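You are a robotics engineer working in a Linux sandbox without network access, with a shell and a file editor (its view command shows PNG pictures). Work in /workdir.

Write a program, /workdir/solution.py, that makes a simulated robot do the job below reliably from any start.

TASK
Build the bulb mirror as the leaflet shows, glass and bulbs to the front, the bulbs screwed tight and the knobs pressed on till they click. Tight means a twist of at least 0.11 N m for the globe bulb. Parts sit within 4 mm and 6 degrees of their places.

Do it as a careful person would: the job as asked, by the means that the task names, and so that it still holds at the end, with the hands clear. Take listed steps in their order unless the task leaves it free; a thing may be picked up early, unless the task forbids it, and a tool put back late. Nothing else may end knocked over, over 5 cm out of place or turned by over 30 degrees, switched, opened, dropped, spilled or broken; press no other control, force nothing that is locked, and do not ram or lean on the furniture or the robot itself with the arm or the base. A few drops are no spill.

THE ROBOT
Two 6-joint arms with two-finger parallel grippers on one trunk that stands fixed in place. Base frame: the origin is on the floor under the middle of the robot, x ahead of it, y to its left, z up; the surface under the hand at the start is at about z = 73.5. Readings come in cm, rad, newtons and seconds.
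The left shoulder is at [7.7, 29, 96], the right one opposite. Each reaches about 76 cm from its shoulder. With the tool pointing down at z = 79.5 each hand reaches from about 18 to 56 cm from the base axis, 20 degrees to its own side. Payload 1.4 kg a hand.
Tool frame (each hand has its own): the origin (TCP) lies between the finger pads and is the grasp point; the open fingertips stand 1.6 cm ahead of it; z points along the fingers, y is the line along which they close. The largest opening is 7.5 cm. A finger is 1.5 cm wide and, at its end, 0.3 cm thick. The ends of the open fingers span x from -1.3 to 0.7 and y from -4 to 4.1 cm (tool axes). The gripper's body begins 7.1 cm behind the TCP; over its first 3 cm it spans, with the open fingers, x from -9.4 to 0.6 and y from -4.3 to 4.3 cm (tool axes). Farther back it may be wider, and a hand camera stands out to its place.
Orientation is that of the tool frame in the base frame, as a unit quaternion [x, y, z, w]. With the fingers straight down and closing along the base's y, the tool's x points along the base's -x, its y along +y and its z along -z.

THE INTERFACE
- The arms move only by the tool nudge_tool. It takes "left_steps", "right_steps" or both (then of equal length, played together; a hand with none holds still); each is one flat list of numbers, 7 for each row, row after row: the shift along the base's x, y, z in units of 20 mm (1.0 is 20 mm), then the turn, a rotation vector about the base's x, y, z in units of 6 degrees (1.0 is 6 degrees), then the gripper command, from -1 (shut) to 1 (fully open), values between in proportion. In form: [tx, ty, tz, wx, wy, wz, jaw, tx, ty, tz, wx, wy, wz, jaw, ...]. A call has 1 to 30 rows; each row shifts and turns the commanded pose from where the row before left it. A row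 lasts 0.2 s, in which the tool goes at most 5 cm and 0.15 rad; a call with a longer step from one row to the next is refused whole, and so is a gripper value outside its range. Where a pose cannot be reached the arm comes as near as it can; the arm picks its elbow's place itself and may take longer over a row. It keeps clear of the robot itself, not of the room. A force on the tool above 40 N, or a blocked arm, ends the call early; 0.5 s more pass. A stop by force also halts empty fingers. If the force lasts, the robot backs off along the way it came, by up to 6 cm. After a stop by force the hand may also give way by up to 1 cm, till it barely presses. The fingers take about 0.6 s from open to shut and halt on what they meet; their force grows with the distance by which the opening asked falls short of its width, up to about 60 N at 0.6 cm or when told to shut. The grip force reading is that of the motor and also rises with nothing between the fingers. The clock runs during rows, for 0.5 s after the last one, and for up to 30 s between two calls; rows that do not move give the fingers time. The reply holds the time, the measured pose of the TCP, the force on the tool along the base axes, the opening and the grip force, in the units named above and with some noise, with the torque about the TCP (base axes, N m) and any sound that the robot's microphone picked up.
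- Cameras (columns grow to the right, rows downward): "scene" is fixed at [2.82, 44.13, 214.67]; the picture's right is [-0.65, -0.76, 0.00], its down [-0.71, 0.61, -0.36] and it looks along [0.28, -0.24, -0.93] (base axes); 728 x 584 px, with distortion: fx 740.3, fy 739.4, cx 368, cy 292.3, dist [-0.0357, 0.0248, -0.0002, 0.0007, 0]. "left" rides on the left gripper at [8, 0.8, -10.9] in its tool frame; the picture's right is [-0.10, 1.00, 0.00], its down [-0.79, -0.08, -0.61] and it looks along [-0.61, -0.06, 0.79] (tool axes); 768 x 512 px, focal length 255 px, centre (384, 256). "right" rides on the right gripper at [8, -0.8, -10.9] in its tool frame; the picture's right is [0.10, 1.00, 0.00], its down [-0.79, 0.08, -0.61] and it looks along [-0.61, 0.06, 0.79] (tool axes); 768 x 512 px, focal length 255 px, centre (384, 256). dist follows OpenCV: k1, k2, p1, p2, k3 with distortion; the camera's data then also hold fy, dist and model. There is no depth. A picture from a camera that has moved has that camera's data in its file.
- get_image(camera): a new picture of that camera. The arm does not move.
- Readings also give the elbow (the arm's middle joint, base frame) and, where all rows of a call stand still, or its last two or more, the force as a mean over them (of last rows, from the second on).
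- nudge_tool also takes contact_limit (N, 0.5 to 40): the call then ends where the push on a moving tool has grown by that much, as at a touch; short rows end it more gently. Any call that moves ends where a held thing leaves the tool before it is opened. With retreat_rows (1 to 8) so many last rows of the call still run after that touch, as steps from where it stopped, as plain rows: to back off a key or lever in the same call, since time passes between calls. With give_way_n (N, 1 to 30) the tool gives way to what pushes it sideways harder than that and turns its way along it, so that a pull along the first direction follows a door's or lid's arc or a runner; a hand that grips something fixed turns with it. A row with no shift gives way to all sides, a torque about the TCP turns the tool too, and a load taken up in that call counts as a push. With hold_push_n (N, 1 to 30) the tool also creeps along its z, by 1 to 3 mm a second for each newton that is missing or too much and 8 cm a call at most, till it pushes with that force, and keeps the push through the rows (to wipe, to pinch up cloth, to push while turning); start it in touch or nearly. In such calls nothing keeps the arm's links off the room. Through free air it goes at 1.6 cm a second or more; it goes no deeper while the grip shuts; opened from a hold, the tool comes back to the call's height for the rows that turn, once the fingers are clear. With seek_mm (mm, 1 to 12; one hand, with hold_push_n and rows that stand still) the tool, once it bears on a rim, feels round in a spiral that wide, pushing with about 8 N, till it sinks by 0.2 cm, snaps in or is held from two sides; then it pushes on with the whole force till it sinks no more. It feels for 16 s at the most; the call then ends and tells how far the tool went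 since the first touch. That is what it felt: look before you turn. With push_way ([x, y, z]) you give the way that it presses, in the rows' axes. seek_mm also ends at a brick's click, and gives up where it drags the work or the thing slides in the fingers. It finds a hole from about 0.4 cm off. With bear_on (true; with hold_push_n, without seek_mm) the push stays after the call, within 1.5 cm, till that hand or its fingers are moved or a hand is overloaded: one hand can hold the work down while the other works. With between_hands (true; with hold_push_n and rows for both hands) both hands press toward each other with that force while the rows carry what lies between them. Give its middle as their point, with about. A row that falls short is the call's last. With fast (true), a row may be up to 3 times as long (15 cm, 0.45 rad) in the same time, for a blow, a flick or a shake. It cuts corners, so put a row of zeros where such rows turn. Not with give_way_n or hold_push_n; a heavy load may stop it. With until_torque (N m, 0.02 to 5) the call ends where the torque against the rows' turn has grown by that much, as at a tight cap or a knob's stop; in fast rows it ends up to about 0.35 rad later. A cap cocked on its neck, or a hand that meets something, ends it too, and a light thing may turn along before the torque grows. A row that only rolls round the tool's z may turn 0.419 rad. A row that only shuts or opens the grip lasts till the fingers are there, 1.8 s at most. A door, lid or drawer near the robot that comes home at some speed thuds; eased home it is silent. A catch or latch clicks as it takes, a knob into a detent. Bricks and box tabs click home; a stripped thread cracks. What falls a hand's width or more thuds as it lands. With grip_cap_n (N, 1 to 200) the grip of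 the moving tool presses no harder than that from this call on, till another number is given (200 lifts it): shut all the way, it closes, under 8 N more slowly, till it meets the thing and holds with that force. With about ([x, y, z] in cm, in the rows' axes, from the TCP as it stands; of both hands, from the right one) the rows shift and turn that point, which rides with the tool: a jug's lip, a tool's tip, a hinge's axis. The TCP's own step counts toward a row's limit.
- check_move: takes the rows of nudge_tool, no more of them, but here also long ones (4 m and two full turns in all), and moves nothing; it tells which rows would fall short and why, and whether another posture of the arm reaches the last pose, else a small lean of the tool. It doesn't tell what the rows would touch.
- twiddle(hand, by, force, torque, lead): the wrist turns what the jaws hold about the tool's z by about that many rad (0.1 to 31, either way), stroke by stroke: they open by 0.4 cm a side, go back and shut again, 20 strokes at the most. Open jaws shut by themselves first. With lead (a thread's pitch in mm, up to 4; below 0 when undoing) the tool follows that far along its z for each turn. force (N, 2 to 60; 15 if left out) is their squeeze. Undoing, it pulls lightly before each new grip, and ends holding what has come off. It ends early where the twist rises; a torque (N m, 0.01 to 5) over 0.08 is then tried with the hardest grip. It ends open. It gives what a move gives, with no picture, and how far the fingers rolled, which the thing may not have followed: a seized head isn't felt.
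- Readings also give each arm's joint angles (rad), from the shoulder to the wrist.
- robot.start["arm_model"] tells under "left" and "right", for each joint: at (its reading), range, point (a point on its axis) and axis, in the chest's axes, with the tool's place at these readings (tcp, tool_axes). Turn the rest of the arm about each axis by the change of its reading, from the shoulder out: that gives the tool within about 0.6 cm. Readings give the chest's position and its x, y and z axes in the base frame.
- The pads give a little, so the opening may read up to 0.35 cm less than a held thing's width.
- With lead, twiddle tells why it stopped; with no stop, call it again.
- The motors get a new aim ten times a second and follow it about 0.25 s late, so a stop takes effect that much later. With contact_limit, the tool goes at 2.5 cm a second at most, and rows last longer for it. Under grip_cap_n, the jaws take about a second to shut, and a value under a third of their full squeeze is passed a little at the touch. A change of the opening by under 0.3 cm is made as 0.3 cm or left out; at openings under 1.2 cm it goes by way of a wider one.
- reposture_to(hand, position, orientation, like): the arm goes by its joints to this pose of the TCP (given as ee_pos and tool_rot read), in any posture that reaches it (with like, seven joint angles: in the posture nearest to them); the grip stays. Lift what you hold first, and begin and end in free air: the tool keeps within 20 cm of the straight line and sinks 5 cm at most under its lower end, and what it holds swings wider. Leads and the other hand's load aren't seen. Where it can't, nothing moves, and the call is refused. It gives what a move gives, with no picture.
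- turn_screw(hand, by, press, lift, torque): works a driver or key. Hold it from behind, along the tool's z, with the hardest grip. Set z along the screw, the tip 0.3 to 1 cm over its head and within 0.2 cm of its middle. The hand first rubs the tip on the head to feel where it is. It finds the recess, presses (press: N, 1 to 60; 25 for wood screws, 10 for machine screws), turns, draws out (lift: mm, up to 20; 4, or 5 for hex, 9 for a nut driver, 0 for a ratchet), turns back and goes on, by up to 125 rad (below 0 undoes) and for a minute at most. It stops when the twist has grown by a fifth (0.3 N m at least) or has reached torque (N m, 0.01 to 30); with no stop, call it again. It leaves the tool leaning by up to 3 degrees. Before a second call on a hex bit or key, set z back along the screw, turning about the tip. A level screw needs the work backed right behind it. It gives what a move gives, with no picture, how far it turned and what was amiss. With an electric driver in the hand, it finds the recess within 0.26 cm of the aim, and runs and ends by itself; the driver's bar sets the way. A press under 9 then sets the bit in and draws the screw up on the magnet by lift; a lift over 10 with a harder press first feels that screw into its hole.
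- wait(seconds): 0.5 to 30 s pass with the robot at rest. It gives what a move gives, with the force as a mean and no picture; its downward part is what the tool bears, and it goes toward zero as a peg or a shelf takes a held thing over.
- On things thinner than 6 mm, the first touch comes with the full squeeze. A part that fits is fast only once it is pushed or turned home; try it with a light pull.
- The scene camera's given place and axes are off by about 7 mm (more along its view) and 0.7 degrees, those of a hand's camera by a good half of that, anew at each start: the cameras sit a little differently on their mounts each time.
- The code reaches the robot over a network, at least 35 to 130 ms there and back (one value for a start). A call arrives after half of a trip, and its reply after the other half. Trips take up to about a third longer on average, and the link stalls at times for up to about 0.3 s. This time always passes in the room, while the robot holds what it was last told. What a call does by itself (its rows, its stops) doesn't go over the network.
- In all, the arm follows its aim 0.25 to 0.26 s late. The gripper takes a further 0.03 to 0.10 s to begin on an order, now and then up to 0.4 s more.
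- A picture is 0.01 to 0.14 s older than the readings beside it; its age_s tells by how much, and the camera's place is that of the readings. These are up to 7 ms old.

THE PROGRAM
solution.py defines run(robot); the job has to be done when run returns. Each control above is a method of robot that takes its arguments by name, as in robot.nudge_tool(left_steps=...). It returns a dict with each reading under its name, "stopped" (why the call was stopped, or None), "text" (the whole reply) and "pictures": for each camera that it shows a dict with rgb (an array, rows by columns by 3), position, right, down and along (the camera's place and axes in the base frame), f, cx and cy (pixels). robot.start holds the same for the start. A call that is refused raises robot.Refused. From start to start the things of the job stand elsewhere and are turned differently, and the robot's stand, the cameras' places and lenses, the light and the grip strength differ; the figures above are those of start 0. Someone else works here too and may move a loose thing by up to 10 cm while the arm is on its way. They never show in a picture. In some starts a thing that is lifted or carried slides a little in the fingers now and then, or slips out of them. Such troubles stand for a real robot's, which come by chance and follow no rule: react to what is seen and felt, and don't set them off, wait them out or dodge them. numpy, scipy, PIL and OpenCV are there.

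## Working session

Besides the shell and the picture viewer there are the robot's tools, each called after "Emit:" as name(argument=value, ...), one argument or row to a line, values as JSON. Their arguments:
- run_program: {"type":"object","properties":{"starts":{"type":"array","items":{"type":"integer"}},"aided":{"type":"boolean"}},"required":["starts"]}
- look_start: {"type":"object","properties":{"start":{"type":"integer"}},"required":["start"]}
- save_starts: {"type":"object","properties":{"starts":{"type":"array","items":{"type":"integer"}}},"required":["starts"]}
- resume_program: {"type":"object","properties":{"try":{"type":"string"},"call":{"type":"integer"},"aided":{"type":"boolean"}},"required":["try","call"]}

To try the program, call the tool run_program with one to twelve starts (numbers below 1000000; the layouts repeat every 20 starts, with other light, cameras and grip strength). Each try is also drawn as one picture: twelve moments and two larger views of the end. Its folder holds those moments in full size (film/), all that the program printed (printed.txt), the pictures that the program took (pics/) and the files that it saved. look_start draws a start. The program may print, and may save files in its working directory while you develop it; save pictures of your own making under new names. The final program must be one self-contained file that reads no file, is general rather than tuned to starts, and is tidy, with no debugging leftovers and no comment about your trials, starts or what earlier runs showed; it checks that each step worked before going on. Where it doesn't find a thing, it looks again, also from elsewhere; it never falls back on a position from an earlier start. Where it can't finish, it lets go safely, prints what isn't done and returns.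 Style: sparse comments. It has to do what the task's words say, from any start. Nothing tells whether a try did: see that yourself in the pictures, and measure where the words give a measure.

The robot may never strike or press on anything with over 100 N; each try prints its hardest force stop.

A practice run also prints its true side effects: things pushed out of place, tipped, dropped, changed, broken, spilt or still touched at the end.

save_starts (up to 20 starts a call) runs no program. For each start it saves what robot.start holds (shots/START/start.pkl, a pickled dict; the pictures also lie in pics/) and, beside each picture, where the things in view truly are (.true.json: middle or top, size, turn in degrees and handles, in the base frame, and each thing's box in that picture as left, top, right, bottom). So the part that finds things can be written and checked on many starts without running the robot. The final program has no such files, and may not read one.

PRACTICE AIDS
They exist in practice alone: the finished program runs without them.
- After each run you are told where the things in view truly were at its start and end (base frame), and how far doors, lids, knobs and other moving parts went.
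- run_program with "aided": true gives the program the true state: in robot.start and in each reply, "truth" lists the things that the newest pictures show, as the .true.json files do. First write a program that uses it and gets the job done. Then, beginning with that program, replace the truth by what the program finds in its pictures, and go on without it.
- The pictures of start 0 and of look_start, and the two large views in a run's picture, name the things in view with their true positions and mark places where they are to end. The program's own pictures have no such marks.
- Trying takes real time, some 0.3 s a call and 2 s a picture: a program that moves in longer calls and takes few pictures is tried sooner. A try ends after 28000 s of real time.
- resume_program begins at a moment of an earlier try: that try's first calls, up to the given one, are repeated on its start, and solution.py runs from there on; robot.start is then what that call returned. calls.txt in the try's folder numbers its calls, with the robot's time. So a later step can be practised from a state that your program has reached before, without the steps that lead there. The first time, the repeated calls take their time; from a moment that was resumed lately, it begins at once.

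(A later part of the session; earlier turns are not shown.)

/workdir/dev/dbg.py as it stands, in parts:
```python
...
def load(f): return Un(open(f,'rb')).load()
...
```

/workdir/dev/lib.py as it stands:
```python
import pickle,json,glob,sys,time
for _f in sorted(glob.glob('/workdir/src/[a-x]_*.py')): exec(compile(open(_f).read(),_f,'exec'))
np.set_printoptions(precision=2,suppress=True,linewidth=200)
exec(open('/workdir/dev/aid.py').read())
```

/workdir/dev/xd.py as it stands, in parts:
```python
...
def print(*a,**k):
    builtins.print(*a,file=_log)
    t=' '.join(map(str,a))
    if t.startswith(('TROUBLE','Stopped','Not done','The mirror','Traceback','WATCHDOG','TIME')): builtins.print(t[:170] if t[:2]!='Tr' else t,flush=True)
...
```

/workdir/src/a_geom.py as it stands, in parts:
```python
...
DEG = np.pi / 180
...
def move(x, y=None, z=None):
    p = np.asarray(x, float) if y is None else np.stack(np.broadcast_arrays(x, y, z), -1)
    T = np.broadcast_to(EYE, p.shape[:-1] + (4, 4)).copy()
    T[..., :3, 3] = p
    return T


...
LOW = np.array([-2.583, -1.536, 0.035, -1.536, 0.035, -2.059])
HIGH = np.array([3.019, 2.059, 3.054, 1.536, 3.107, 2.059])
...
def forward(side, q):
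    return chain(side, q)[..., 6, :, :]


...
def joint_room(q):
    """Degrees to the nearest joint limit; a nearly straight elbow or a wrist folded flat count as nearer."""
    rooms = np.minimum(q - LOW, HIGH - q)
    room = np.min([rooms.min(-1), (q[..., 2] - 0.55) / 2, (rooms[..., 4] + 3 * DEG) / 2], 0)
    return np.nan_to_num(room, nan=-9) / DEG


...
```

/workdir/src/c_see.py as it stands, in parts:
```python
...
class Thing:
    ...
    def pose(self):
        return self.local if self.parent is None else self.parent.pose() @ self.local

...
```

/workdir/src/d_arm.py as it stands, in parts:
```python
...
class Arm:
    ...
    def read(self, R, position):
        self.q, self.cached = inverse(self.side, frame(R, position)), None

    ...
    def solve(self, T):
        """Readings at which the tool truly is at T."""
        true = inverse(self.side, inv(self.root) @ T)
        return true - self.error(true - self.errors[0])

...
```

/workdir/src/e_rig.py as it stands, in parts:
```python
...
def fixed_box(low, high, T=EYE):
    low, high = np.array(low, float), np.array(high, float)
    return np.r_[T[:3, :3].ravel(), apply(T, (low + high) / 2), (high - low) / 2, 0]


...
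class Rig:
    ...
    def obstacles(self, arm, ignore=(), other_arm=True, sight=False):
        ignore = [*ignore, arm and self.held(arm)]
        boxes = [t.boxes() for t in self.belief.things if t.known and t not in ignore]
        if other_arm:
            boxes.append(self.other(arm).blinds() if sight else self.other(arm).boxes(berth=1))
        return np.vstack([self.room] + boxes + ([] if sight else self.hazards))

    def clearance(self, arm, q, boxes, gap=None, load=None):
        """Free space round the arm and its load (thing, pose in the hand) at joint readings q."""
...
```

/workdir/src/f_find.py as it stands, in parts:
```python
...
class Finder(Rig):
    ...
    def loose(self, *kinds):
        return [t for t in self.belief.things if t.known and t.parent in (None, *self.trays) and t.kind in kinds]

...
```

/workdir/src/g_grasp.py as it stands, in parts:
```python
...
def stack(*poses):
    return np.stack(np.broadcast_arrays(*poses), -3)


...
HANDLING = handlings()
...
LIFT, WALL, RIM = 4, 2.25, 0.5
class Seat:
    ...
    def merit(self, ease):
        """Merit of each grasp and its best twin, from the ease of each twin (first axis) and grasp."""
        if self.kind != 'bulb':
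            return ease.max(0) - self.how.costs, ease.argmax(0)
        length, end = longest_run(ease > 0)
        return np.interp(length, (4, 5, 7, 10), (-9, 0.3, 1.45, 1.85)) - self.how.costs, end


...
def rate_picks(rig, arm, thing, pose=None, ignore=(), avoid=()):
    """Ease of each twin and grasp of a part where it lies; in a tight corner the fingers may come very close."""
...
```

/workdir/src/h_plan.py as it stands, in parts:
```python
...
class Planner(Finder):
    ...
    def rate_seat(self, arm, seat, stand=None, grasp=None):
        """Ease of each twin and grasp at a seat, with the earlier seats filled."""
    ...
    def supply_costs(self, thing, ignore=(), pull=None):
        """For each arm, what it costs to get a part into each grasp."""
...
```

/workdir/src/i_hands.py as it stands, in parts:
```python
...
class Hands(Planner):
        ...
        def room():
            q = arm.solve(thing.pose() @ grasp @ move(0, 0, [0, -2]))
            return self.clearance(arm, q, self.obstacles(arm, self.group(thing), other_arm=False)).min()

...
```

```bash
cd /workdir; sed -n 95,175p src/b_shape.py; cat > dev/t.py <<'E'
exec(open('/workdir/dev/lib.py').read()); exec(open('/workdir/dev/dbg.py').read()); exec(open('/workdir/dev/common.py').read())
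s,n=load('/workdir/runs/030_start101/c0425.pkl')
for t in s.belief.things:
    if t.known: print(t.kind,t.pose()[:3,3],t.parent and getattr(t.parent,'kind','arm'))
k=s.loose('knob')[0]
for a in s.belief.arms:
    print(a.name,'pick',rate_picks(s,a,k).max(0).round(1))
    print(' supply',s.supply_costs(k)[a].round(1))
    seat=s.seats[7]
    print(' seat',seat.merit(s.rate_seat(a,seat))[0].round(1))
E
python dev/t.py; sed -n 292,335p runs/030_start101/log.txt | cut -c1-170;  sed -n 770,800p runs/030_start101/log.txt | cut -c1-170
```

```text
BASE_TOP, POCKET_X, POCKET_Y, POCKET_DEPTH = 2.97, 10.5, 2.2, 2.2
SHAFT_X, SHAFT_Y, SHAFT_TOP = 3.95, -3.0, 4.1
POST_TOP, STUD_TOP, GROOVE_Y = 18.2, 23.1, 0.4
PANE_WIDTH, PANE_HEIGHT = 18.4, 15.9
MOUTH, BULB_TIP, BULB_RADIUS = -2.8, 4.4, 2.0
SOCKETS = {'post': [move(0, MOUTH, z) @ rx(90) for z in (6.8, 14.4)],
           'rail': [move(x, MOUTH, 0) @ rx(90) for x in (-4, 4)]}
TRAY_FLOOR, RIM_TOP = 0.4, 1.6
NESTS = [move(x, y, 4.98) for y in (-5.5, 2.0) for x in (7.4, 0, -7.4)]
PIVOT = move(0, 0, -3.8)
PANE_SLOT = move(0, 11.5, 0.7)


def add_sockets(s, kind):
    for T in SOCKETS[kind]:
        s.ring(T, 1.13, (0, 1), (1, 0), 0.7)
        s.ring(T @ move(0, 0, -0.2), 0.68, weight=0.5, count=14)
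        s.solid(T[:3, 3] - (1.1, 0, 1.1), T[:3, 3] + (1.1, 1.5, 1.1), 0.6)


def base_shape():
    s = Shape()
    s.box((-14.5, -6, 0), (14.5, 6, BASE_TOP))
    for sign in (-1, 1):
        s.outline(move(sign * POCKET_X, POCKET_Y, BASE_TOP - 0.14), 1.82, 1.52)
        s.cone(move(sign * SHAFT_X, SHAFT_Y, 0), 0.3, BASE_TOP, 0.3, SHAFT_TOP - 0.15, 0.3)
    return s.finish()


def post_shape():
    s = Shape()
    s.box((-1.8, -1.5, 0), (1.8, 1.5, POST_TOP))
    s.cone(EYE, 0.46, POST_TOP, 0.46, STUD_TOP - 0.3)
    s.solid((-0.45, -0.45, POST_TOP), (0.45, 0.45, STUD_TOP), 0.3)
    add_sockets(s, 'post')
    return s.finish()


def rail_shape():
    s = Shape()
    s.box((-12.3, -1.5, -1.8), (12.3, 1.5, 1.8))
    add_sockets(s, 'rail')
    for x, flip in itertools.product((-POCKET_X, POCKET_X), (0, 180)):
        s.ring(move(x, 0, 0) @ rx(flip) @ move(0, 0, 1.65), 0.5, weight=0.5, count=12)
    return s.finish()


def pane_shape():
    s = Shape()
    s.box((-PANE_WIDTH / 2, -0.2, 0), (PANE_WIDTH / 2, 0.2, PANE_HEIGHT), 0.7)
    return s.finish()


def bulb_shape():
    s = Shape()
    s.balls.append(BULB_RADIUS)
    s.cone(EYE, 0.65, 0.3 - BULB_TIP, 0.65, -2.7, 1.5)
    s.cone(EYE, 0.68, -2.65, 1.0, -1.8)
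    s.solid(-np.full(3, BULB_RADIUS), np.full(3, BULB_RADIUS), BULB_RADIUS)
    s.solid((-0.65, -0.65, -BULB_TIP), (0.65, 0.65, -1), 0.5)
    return s.finish()


def knob_shape():
    s = Shape()
    s.ring(move(0, 0, 1.82), 0.96)
    s.ring(EYE, 1.2, (1, 0), weight=0.5)
    s.cone(EYE, 1.2, 0, 1.2, 1.6)
    s.solid((-1.15, -1.15, 0), (1.15, 1.15, 1.8), 0.6)
    return s.finish()


def finial_shape():
    s = Shape()
    s.ring(EYE, 0.92, (1, 0), weight=0.5)
    s.cone(EYE, 0.92, 0, 0.92, 1.4)
    s.ring(move(0, 0, 2.5), 1.05, (1, 0.2), weight=0.7)
    s.ring(move(0, 0, 3.25), 0.58, weight=0.5, count=12)
    s.solid((-1, -1, 0), (1, 1, 3.3), 0.7)
    return s.finish()

bulb tray [ 32.49 -19.55  73.43] None
base [42.36 13.38 73.53] None
frame tray [34.87 45.29 73.4 ] None
pane [44.8  14.27 76.58] base
bulb [ 26.81 -26.72  78.57] bulb tray
bulb [ 27.02 -19.32  78.57] bulb tray
bulb [ 27.23 -11.94  78.56] bulb tray
bulb [ 34.31 -26.94  78.56] bulb tray
bulb [ 34.52 -19.54  78.57] bulb tray
bulb [ 34.73 -12.14  78.56] bulb tray
rail [44.39 14.13 94.34] base
post [47.88  4.18 74.32] base
post [40.94 24.06 74.3 ] base
finial [40.94 24.09 96.13] base
finial [47.88  4.23 96.13] base
knob [38.24 16.1  76.55] base
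knob [ 20.41 -23.14  73.93] bulb tray
left pick [-9. -9. -9. -9. -9. -9. -9. -9. -9. -9. -9. -9. -9. -9. -9. -9. -9. -9. -9. -9. -9. -9. -9. -9. -9. -9. -9. -9. -9. -9.]
 supply [20. 20. 20. 20. 20. 20. 20. 20. 20. 20. 20. 20. 20. 20. 20. 20. 20. 20. 20. 20. 20. 20. 20. 20. 20. 20. 20. 20. 20. 20.]
 seat [  1.1   1.   -9.4  -9.2  -9.1  -9.   -9.1  -9.2  -9.4   1.1 -10.6 -10.5 -10.4 -10.2 -10.1 -10.  -10.1 -10.2 -10.4 -10.5 -10.6 -10.4 -10.3 -10.4 -10.6 -10.6 -10.4 -10.3 -10.4 -10.6]
right pick [-9. -9. -9. -9. -9. -9. -9. -9. -9. -9. -9. -9. -9. -9. -9. -9. -9. -9. -9. -9. -9. -9. -9. -9. -9. -9. -9. -9. -9. -9.]
 supply [20. 20. 20. 20. 20. 20. 20. 20. 20. 20. 20. 20. 20. 20. 20. 20. 20. 20. 20. 20. 20. 20. 20. 20. 20. 20. 20. 20. 20. 20.]
 seat [  1.1   1.   -9.4  -9.2  -9.1  -9.   -9.1  -9.2  -9.4   0.8 -10.6 -10.5 -10.4 -10.2 -10.1 -10.  -10.1 -10.2 -10.4 -10.5 -10.6 -10.4 -10.3 -10.4 -10.6 -10.6 -10.4 -10.3 -10.4 -10.6]
SEAT 6 knob left
  look 366 l bu0.55/1/2 bu0.57/2/1 kn0.65/1/0 bu0.53/1/1 bu0.42/0/2 bu0.53/0/1 bu0.58/2/1
TROUBLE 366 Lost('the knob is not where it was') close_in < seize < pick < relay < fetch < fill < <lambda>
  look 369 r bu0.53/0/2 bu0.84/2/1 bu0.59/1/0 bu0.72/1/1 bu0.62/1/0 bu0.83/0/0 kn0.74/0/0 ba0.81/1/0
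  look 372 r kn0.95/1/2 kn0.95/1/1 bu0.72/1/0
SEAT 6 knob right
  look 376 r kn0.94/1/1 bu0.57/1/1 bu0.92/0/0 kn0.94/1/1 bu0.93/0/0 bu0.73/1/0 bu0.71/1/0 bu0.92/0/0 bu0.64/1/0 ba0.72/3/1 po0.57/1/1
reach knob [-0.1  0.1  0.2]
  look 378 r bu0.61/1/1 kn0.91/1/1 kn0.92/1/1 bu0.90/0/0 bu0.92/0/0 bu0.72/1/0 bu0.66/1/0 bu0.88/0/0 ba0.71/2/0 bu0.53/1/0
reach knob [0.1 0.3 0.7]
grasp knob 379 [-0.03 -0.09  0.08] [0.1  0.02 0.  ]
  look 382 r bu0.60/1/2 kn0.93/1/1 bu0.89/0/0 bu0.94/0/0 bu0.75/0/0 bu0.71/0/0 bu0.94/0/0 bu0.70/0/0 po0.67/0/1 ba0.78/1/0 kn0.94/0/2
  look 384 r kn0.92/0/0 bu0.67/2/2 bu0.66/4/1 bu0.63/1/0 ba0.75/3/1 po0.66/1/1 pa0.90/1/1
  look 394 r bu0.49/1/3 bu0.82/1/1 bu0.54/1/1 ra0.69/1/1 po0.57/1/1 ba0.68/1/0 po0.59/0/0 kn0.93/0/5 pa0.72/2/1
reach knob [-3.3 -2.1  0.9]
  look 396 r bu0.47/1/2 ba0.62/2/1 po0.54/1/1 ra0.71/2/0 bu0.82/1/1 bu0.63/1/1 po0.61/1/0 kn0.90/0/1 pa0.73/2/1
reach knob [-2.  -2.1  1.2]
reach knob [-1.8 -0.9  1.5]
grasp knob 398 [ 0.02 -0.05 -0.04] [ 0.26 -0.34  0.  ]
  look 401 r bu0.51/0/2 ra0.69/1/1 bu0.65/2/1 bu0.70/1/1 po0.68/0/1 ba0.68/1/0 po0.63/1/0 kn0.75/2/2 fi0.79/0/1 fr0.94/0/0 pa0.77/1/1
checkpoint fetched 401 t 712.0
  look 403 r ra0.90/1/2 kn0.92/0/1 ba0.67/2/1 po0.76/1/1 po0.76/1/0 fr0.72/1/0 pa0.73/2/1
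  look 406 l ra0.76/1/1 po0.54/1/1 ba0.51/2/1 po0.68/1/0 kn0.94/0/1 bu0.57/0/0 bu0.68/1/0 bu0.54/0/0 bu0.44/0/0 bu0.44/0/0 kn0.70/1/0
seen 406 d [ 0.4  -0.08  2.1 ] [-0.1  0.  -0.6] sd [0.6 0.3 0.3] F [-1.4   2.07 -0.5 ] gap 2.38
  look 408 r ra0.89/1/1 kn0.93/0/0 ba0.62/0/1 po0.73/1/0 po0.66/1/0 fr0.68/1/0 pa0.70/1/1
  look 409 l ba0.52/1/0 ra0.80/0/0 po0.79/0/0 po0.53/1/0 bu0.60/1/0 kn0.81/1/0 kn0.65/1/0 bu0.57/0/0 bu0.45/0/0 bu0.54/0/0 bu0.46/0/0
near 410 d [ 0.17 -0.11  1.37] [ 0.  -0.5  0.1] sd [0.4 0.4 0.4] F [-0.41  0.04  1.5 ] gap 2.38
near 411 d [-0.2   0.23  1.63] [ 0.6 -0.   0.1] sd [0.5 0.4 0.4] F [ 2.42 -1.26  0.5 ] gap 2.38
near 412 d [ 0.15 -0.15  1.08] [-0.1 -0.8  0.1] sd [0.5 0.4 0.5] F [-0.92  2.53 -1.81] gap 2.38
near 413 d [-0.02 -0.02  1.53] [ 0.3 -0.5  0.1] sd [0.5 0.5 0.5] F [-0.06  0.76 -1.5 ] gap 2.38
checkpoint lined up 413 t 732.5
press 414 d [ 0.05 -0.16  1.13] [ 0.1 -0.6  0.1] sd [0.6 0.5 0.5] F [-0.05  1.39  0.3 ] gap 2.38 1.3
press 415 d [0.01 0.02 0.9 ] [ 0.2 -1.   0.2] sd [0.6 0.5 0.5] F [ 2.52 -4.67  2.01] gap 2.38 3.0
press 416 d [0.04 0.01 0.82] [ 0.5 -0.8  0.4] sd [0.7 0.6 0.6] F [ 2.34 -3.96  6.21] gap 2.38 7.2
wriggled 418 d [ 0.12 -0.03  0.69] [-0.2  0.2 -0.4] sd [0.9 0.8 0.8] F [-0.54 -0.03 -0.4 ] gap 2.38
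press 419 d [0.29 0.06 0.37] [ 0.1  0.1 -0.2] sd [0.9 0.8 0.8] F [-1.42  0.49  1.3 ] gap 2.38 2.3
press 420 d [0.3  0.14 0.17] [ 0.4 -0.8  0.2] sd [0.9 0.8 0.8] F [ 2.23 -4.88  5.11] gap 2.38 6.1
   !421  heard: snap
bear [-0.25 -0.27 -0.5 ] [-1.   1.4 20.4]
pressed 422 d [0.34 0.06 0.  ] [ 1.  -1.2 -0.1] sd [0.9 0.8 0.9] F [-2.97  3.04  1.69] gap 2.38
  look 425 r ra0.89/1/2 ba0.65/2/1 bu0.35/1/1 po0.67/1/0 kn0.91/1/1 fr0.77/0/1 pa0.79/1/1
left 425 d [0.03 0.   0.06] [ 0.2  0.1 -0. ] sd [0.3 0.4 0.3] F [ 0.8   0.46 -1.2 ] gap 3.4 0.0
checkpoint done 425 t 751.8
TROUBLE 425 NoPlan('there is no place for the mirror from which a knob can be fitted') choose_stand < relocate < fill < <lambda>
checkpoint done 1093 t 2065.3
checkpoint done 1093 t 2065.3
STAND [46.33 11.76] 1.3931460994325147 1
SEAT 7 knob right
  look 1096 r bu0.72/1/1 kn0.94/1/1 bu0.52/3/1 ba0.80/0/1 pa0.90/1/1
reach knob [-0.4 -0.3 -0.7]
  look 1098 r bu0.68/1/1 kn0.91/1/1 ba0.79/0/1
reach knob [-0.1  0.5  1. ]
grasp knob 1099 [-0.04 -0.07 -0.06] [-0.52  0.26  0.37]
  look 1102 r bu0.75/2/1 bu0.67/0/1 kn0.94/0/2 ba0.72/2/1 kn0.91/1/0 pa0.91/0/1
  look 1104 r kn0.92/0/0 bu0.73/2/2 bu0.58/1/1 ba0.72/3/1 kn0.91/1/0 po0.70/0/1 pa0.90/1/1
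  look 1114 r bu0.61/2/2 bu0.74/1/1 ra0.62/1/1 bu0.59/2/0 bu0.67/1/0 po0.48/0/1 ba0.64/1/0 kn0.79/0/0 bu0.75/1/0 bu0.69/0/0 bu0.72/1/0 po0.66/1/0 fr0.86/0/0 kn0.93/0/5 pa
reach knob [-1.3 -1.3  3.2]
  look 1116 r bu0.55/1/1 po0.52/2/1 ra0.59/0/0 ba0.64/1/0 bu0.76/2/1 kn0.94/0/0 bu0.60/1/0 bu0.69/1/0 po0.72/1/0 bu0.71/1/0 kn0.88/0/0 bu0.69/0/0 bu0.62/0/0 pa0.91/0/1
reach knob [-0.7 -1.9  2.4]
reach knob [-2. -2.  2.]
grasp knob 1118 [ 0.04 -0.12  0.12] [ 0.26 -0.15  0.09]
  look 1121 r bu0.65/3/2 ra0.58/2/1 bu0.60/2/1 bu0.62/2/0 po0.50/0/1 bu0.68/1/0 ba0.61/1/0 kn0.83/0/0 bu0.74/0/0 kn0.66/2/2 bu0.60/1/0 po0.67/0/0 bu0.68/0/0 fr0.79/0/0 pa
checkpoint fetched 1121 t 2108.5
Stopped: dev: too many troubles.
  look 1124 r kn0.85/1/1 bu0.53/2/2 bu0.63/2/0 ra0.67/2/1 po0.63/1/0 ba0.74/1/0 bu0.54/1/0 fr0.79/0/0 pa0.89/0/1
Not done: a knob is not fitted.
TIME 3498 177
```

```bash
cd /workdir; cat > dev/t.py <<'E'
exec(open('/workdir/dev/lib.py').read()); exec(open('/workdir/dev/dbg.py').read()); exec(open('/workdir/dev/common.py').read())
s,n=load('/workdir/runs/030_start101/c0425.pkl')
k=s.loose('knob')[0]; arm=s.right
how=HANDLING['knob']; T=k.pose()@how.twins[:,None]@how.grasps
poses=stack(T,T@move(0,0,-2),T@move(0,0,-4),move(Z*LIFT)@T)
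q=arm.solve(poses); room=joint_room(q)
boxes=np.vstack([s.obstacles(arm,[k],other_arm=False),k.boxes()])
fr=s.clearance(arm,q,boxes,how.width+0.9).reshape(room.shape)
nob=np.vstack([s.obstacles(arm,[k]+s.loose('bulb'),other_arm=False),k.boxes()])
fr2=s.clearance(arm,q,nob,how.width+0.9).reshape(room.shape)
sc=np.minimum(fr.min(-1),room.min(-1)/10)
for i in np.argsort(-sc.ravel())[:14]:
    a,b=np.unravel_index(i,sc.shape); print(a*15,b,'tilt',np.round(np.arcsin(how.grasps[b][0,2])/DEG),room[a,b].round(1),fr[a,b].round(2),fr2[a,b].round(2), (q[a,b,0]/DEG).round())
print(LOW/DEG,HIGH/DEG)
E
python dev/t.py; grep -n "def arm_spheres" -A32 src/*.py | cut -d- -f3- | cut -c1-170; python - <<'E'
import json,glob
for i in range(20):
    f=glob.glob(f'/workdir/shots/{i}/pics/*scene*.true.json')
    if not f: print(i,'none'); continue
    d=json.load(open(f[0]))
    d=d if isinstance(d,list) else d.get('things',d)
    print(i,[(t['name'][:6],[round(v,1) for v in t['centre'][:2]]) for t in d if 'knob' in t['name'] or 'finial' in t['name']])
E
```

```text
285 24 tilt -20.0 [23.6 25.1 27.  25.6] [-0.08  0.19  0.39  0.1 ] [0.01 0.19 0.39 0.1 ] [ -6.  18. 151.  20.  73.  69.]
75 24 tilt -20.0 [39.6 39.7 39.8 39.6] [-0.13  0.22  0.43  0.12] [0.04 0.22 0.43 0.12] [ 40.  28. 134.  36. 102. -32.]
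285 17 tilt -20.0 [23.9 25.4 27.4 26. ] [-0.14  0.26  0.47  0.17] [0.09 0.26 0.47 0.17] [ -7.  19. 151.  20.  73.  68.]
285 29 tilt -20.0 [24.3 25.8 27.8 26.3] [-0.17  0.34  0.55  0.25] [0.16 0.34 0.55 0.25] [ -8.  19. 151.  20.  73.  67.]
75 28 tilt -10.0 [34.2 35.8 37.8 36.5] [-0.2  -0.11  0.18  0.04] [-0.2  -0.11  0.18  0.04] [ 37.  21. 141.  28.  97. -36.]
30 23 tilt -10.0 [38.5 40.3 42.4 40.7] [-0.21  0.29  0.59 -0.02] [-0.21  0.29  0.59 -0.02] [ 25.  23. 136.  32.  92.  -4.]
30 16 tilt -10.0 [39.3 41.  43.1 41.4] [-0.22  0.55  0.85  0.24] [-0.22  0.55  0.85  0.24] [ 25.  24. 136.  32.  92.  -4.]
30 28 tilt -10.0 [40.  41.8 43.9 42.2] [-0.22  0.81  1.11  0.5 ] [-0.22  0.81  1.11  0.5 ] [ 25.  24. 135.  33.  92.  -4.]
285 28 tilt -10.0 [21.1 22.5 24.4 23.9] [-0.22 -0.13  0.16  0.02] [-0.22 -0.13  0.16  0.02] [ -0.  12. 154.  18.  81.  76.]
330 23 tilt -10.0 [32.8 34.5 36.5 35.2] [-0.23  1.27  2.51  2.04] [-0.23  1.39  2.64  2.04] [  9.  20. 142.  27.  85.  40.]
330 16 tilt -10.0 [33.4 35.1 37.1 35.8] [-0.23  1.24  2.3   2.3 ] [-0.23  1.42  2.89  2.3 ] [  9.  20. 142.  28.  85.  40.]
330 28 tilt -10.0 [34.  35.7 37.7 36.3] [-0.23  1.22  2.1   2.56] [-0.23  1.46  2.96  2.56] [  8.  21. 141.  28.  85.  39.]
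75 16 tilt -10.0 [33.6 35.2 37.2 35.9] [-0.28 -0.18  0.11 -0.03] [-0.28 -0.18  0.11 -0.03] [ 37.  20. 141.  28.  97. -36.]
75 6 tilt -10.0 [33.4 35.  36.9 35.6] [-0.28 -0.18 -0.02 -0.18] [-0.28 -0.18 -0.02 -0.18] [ 37.  21. 142.  27.  97. -36.]
[-147.99  -88.01    2.01  -88.01    2.01 -117.97] [172.98 117.97 174.98  88.01 178.02 117.97]
src/b_shape.py:213:def arm_spheres(gap):
    """Link, centre, radius and extra berth of spheres that cover an arm."""
    rows = [(1, 0, 0, z, 4.3, 1.2) for z in (0, 7, 14, 20, 26.4)]
    rows += [(2, x, 0, 6, 3.5, 1.2) for x in (2, 8, 14, 19)] + [(2, 24.5, 0, 5, 3.6, 1.2)]
    rows += [(3, 3, 0, 2, 3.6, 1), (3, 7.4, 0, 5.5, 3.9, 1), (4, 0, 0, 0, 3.6, 1), (4, 3.5, 0, 0, 3.2, 1)]
    rows += [(6, -4.4, 0, -11, 3.3, 0.6), (6, 8.9, 0, -12.4, 2.3, 0.6)]
    rows += [(6, x, 0, -13, 1.2, 0.6) for x in (0.5, 3, 5.5)]
    rows += [(6, x, y, -8.4, 1.8, 0.5) for x in (-0.9, -4.4, -7.8) for y in (-2.8, 0, 2.8)]
    fingers = [(1.4, 0.2, (-1.1, -0.3, 0.5)), (0.5, 0.24, (-1.8, -0.7, 0.45)), (-0.5, 0.3, (-2.6, -1.1, 0.4)),
               (-1.6, 0.4, (-3.3, -1.5, 0.3)), (-3, 0.7, (-3.9, 0)), (-4.6, 1.05, (-6, -3.2, -0.3)),
               (-6.2, 1.2, (-8.4, -4.4, -0.5))]
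    rows += [(6, x, sign * (gap / 2 + r), z, r, 0) for z, r, xs in fingers for x in xs for sign in (-1, 1)]
    return np.array(rows)
0 [('gold f', [38.4, 33.4]), ('gold f', [34.2, 40.7]), ('contro', [34.5, -9.6]), ('contro', [33.6, -17.6])]
1 [('gold f', [23.2, 45.6]), ('gold f', [41.3, 28.4]), ('contro', [22.7, -15.1]), ('contro', [22.4, -23.1])]
2 [('gold f', [26.3, 43.8]), ('gold f', [26.4, 23.6]), ('contro', [28.3, -20.5]), ('contro', [28.3, -28.5])]
3 [('gold f', [28.5, 19.5]), ('gold f', [40.7, 19.4]), ('contro', [23.5, -28.2]), ('contro', [23.7, -32.6])]
4 [('gold f', [22.2, 43.8]), ('gold f', [22.3, 39.4]), ('contro', [23.5, -21.3]), ('contro', [25.1, -27.4])]
5 [('gold f', [22.4, 33.5]), ('gold f', [24.6, 17.8]), ('contro', [24.1, -29.5]), ('contro', [24.1, -36.6])]
6 [('gold f', [37.3, 29.6]), ('gold f', [38.4, 13.1]), ('contro', [38.4, -32.2]), ('contro', [38.3, -38.5])]
7 [('gold f', [37.9, 49.4]), ('gold f', [53.7, 29.1]), ('contro', [38.8, -13.7]), ('contro', [38.5, -21.7])]
8 [('gold f', [36.4, 19.9]), ('gold f', [40.7, 20.2]), ('contro', [38.3, -25.5]), ('contro', [38.3, -33.5])]
9 [('gold f', [33.6, 43.4]), ('gold f', [33.6, 36.1]), ('contro', [32.6, -14.7]), ('contro', [32.6, -22.7])]
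10 [('gold f', [22.9, 23.0]), ('gold f', [21.5, 37.5]), ('contro', [21.7, -26.2]), ('contro', [22.8, -32.9])]
11 [('gold f', [22.5, 43.3]), ('gold f', [22.8, 31.8]), ('contro', [22.9, -19.1]), ('contro', [22.8, -27.1])]
12 [('gold f', [28.5, 43.1]), ('gold f', [28.1, 38.7]), ('contro', [28.3, -20.5]), ('contro', [26.3, -26.6])]
13 [('gold f', [26.5, 21.8]), ('gold f', [29.8, 14.0]), ('contro', [28.3, -30.5]), ('contro', [26.6, -37.9])]
14 [('gold f', [23.9, 33.1]), ('gold f', [23.4, 28.7]), ('contro', [23.5, -30.2]), ('contro', [23.2, -38.2])]
15 [('gold f', [31.6, 39.0]), ('gold f', [32.0, 31.0]), ('contro', [31.5, -27.3]), ('contro', [33.3, -33.5])]
16 [('gold f', [21.7, 38.2]), ('gold f', [22.3, 22.8]), ('contro', [22.4, -27.1]), ('contro', [21.5, -33.6])]
17 [('gold f', [23.8, 18.8]), ('gold f', [31.3, 18.6]), ('contro', [23.3, -25.5]), ('contro', [23.3, -33.5])]
18 [('gold f', [38.4, 51.6]), ('gold f', [43.1, 33.2]), ('contro', [37.6, -10.4]), ('contro', [38.1, -18.3])]
19 [('gold f', [22.9, 46.9]), ('gold f', [22.2, 32.0]), ('contro', [21.9, -16.4]), ('contro', [23.3, -23.5])]
```

```bash
cd /workdir; cat >> dev/t.py <<'E'
print('---')
names=[]
for t in s.belief.things:
    if t.known: names+=[(t.kind,i,b) for i,b in enumerate(t.boxes())]
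far=np.array([fixed_box((200,0,0),(201,1,1))])
for a,b in ((22,16),(22,28),(2,16),(19,24),(5,24)):
    print(a*15,b,'own/trunk',s.clearance(arm,q[a,b],far,how.width+0.9).round(2))
    for kind,i,bx in names:
        c=s.clearance(arm,q[a,b,0],bx[None],how.width+0.9)[0]; c0=s.clearance(arm,q[a,b,0],far,how.width+0.9)[0]
        if c<min(0.3,c0-1e-6): print('    ',kind,i,round(c,2))
print(s.bulb_tray.pose().round(3)); print(k.local.round(2)); print(forward(arm.side,q[22,16,0])[:3,3],arm.pose(q[22,16,0])[:3,3])
E
python dev/t.py | sed -n '/---/,$p'; sed -n 176,212p src/b_shape.py
```

```text
---
330 16 own/trunk [-0.23  1.74  2.89  2.3 ]
330 28 own/trunk [-0.23  1.74  2.96  2.56]
30 16 own/trunk [-0.22  0.55  0.85  0.24]
285 24 own/trunk [0.01 0.19 0.39 0.1 ]
     bulb 0 -0.08
75 24 own/trunk [0.04 0.22 0.43 0.12]
     bulb 0 -0.13
[[ -0.03   1.     0.01  32.49]
 [ -1.    -0.03   0.   -19.55]
 [  0.    -0.01   1.    73.43]
 [  0.     0.     0.     1.  ]]
[[ -0.03  -1.     0.     3.95]
 [  1.    -0.03  -0.   -11.97]
 [  0.     0.     1.     0.42]
 [  0.     0.     0.     1.  ]]
[ 22.35 -23.14  76.54] [ 20.36 -23.11  76.51]

def tray_shape(with_bulbs):
    s = Shape()
    s.outline(move(0, 0, 1.55), 12.95, 15.95, 0.4, 2.5)
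    s.solid((-13, -16, -1), (13, 16, TRAY_FLOOR))
    for sign in (-1, 1):
        s.solid((sign * 12.7 - 0.3, -16, 0), (sign * 12.7 + 0.3, 16, RIM_TOP))
        s.solid((-13, sign * 15.7 - 0.3, 0), (13, sign * 15.7 + 0.3, RIM_TOP))
    if with_bulbs:
        s.box((-9.9, -8.0, 0), (9.9, 4.5, 1.85), 0.5)
        s.box((-11.2, 9.8, 0), (11.2, 13.2, 2.6), 0.5)
    return s.finish()


def finger_shape(side, gap):
    """Outline of a hand's own fingers as its camera sees them."""
    s = Shape()
    strokes = [(-1, [(0.71, -0.2, 0.91), (0.67, -0.63, -1.35), (0.71, -2.34, -5.49)]),
               (1, [(0.66, 0.25, 1.03), (0.7, 0.67, -1.42), (0.62, 2.28, -5.05), (0.51, 2.37, -7.25)])]
    if gap > 7:
        strokes += [(-1, [(-0.62, 0.23, 0.59), (-5.85, -0.23, -4.69)]),
                    (1, [(-0.85, -0.06, 1.07), (-4.9, 0.22, -3.23)]),
                    (1, [(1.01, -1.44, -6.65), (0.99, -3.37, -6.64)]),
                    (0, [(0.27, -1.87, -7.25), (0.26, 0.2, -7.25)])]
    for finger, points in strokes:
        points = (np.array(points) + Y * finger * gap / 2) * (1, side, 1)
            s.line(a, b, X - Z)
    return s.finish()


SHAPES = {'base': base_shape(), 'post': post_shape(), 'rail': rail_shape(), 'pane': pane_shape(),
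          'bulb': bulb_shape(), 'knob': knob_shape(), 'finial': finial_shape(),
          'frame tray': tray_shape(False), 'bulb tray': tray_shape(True)}
SMALL = ('finial', 'knob', 'bulb')
```

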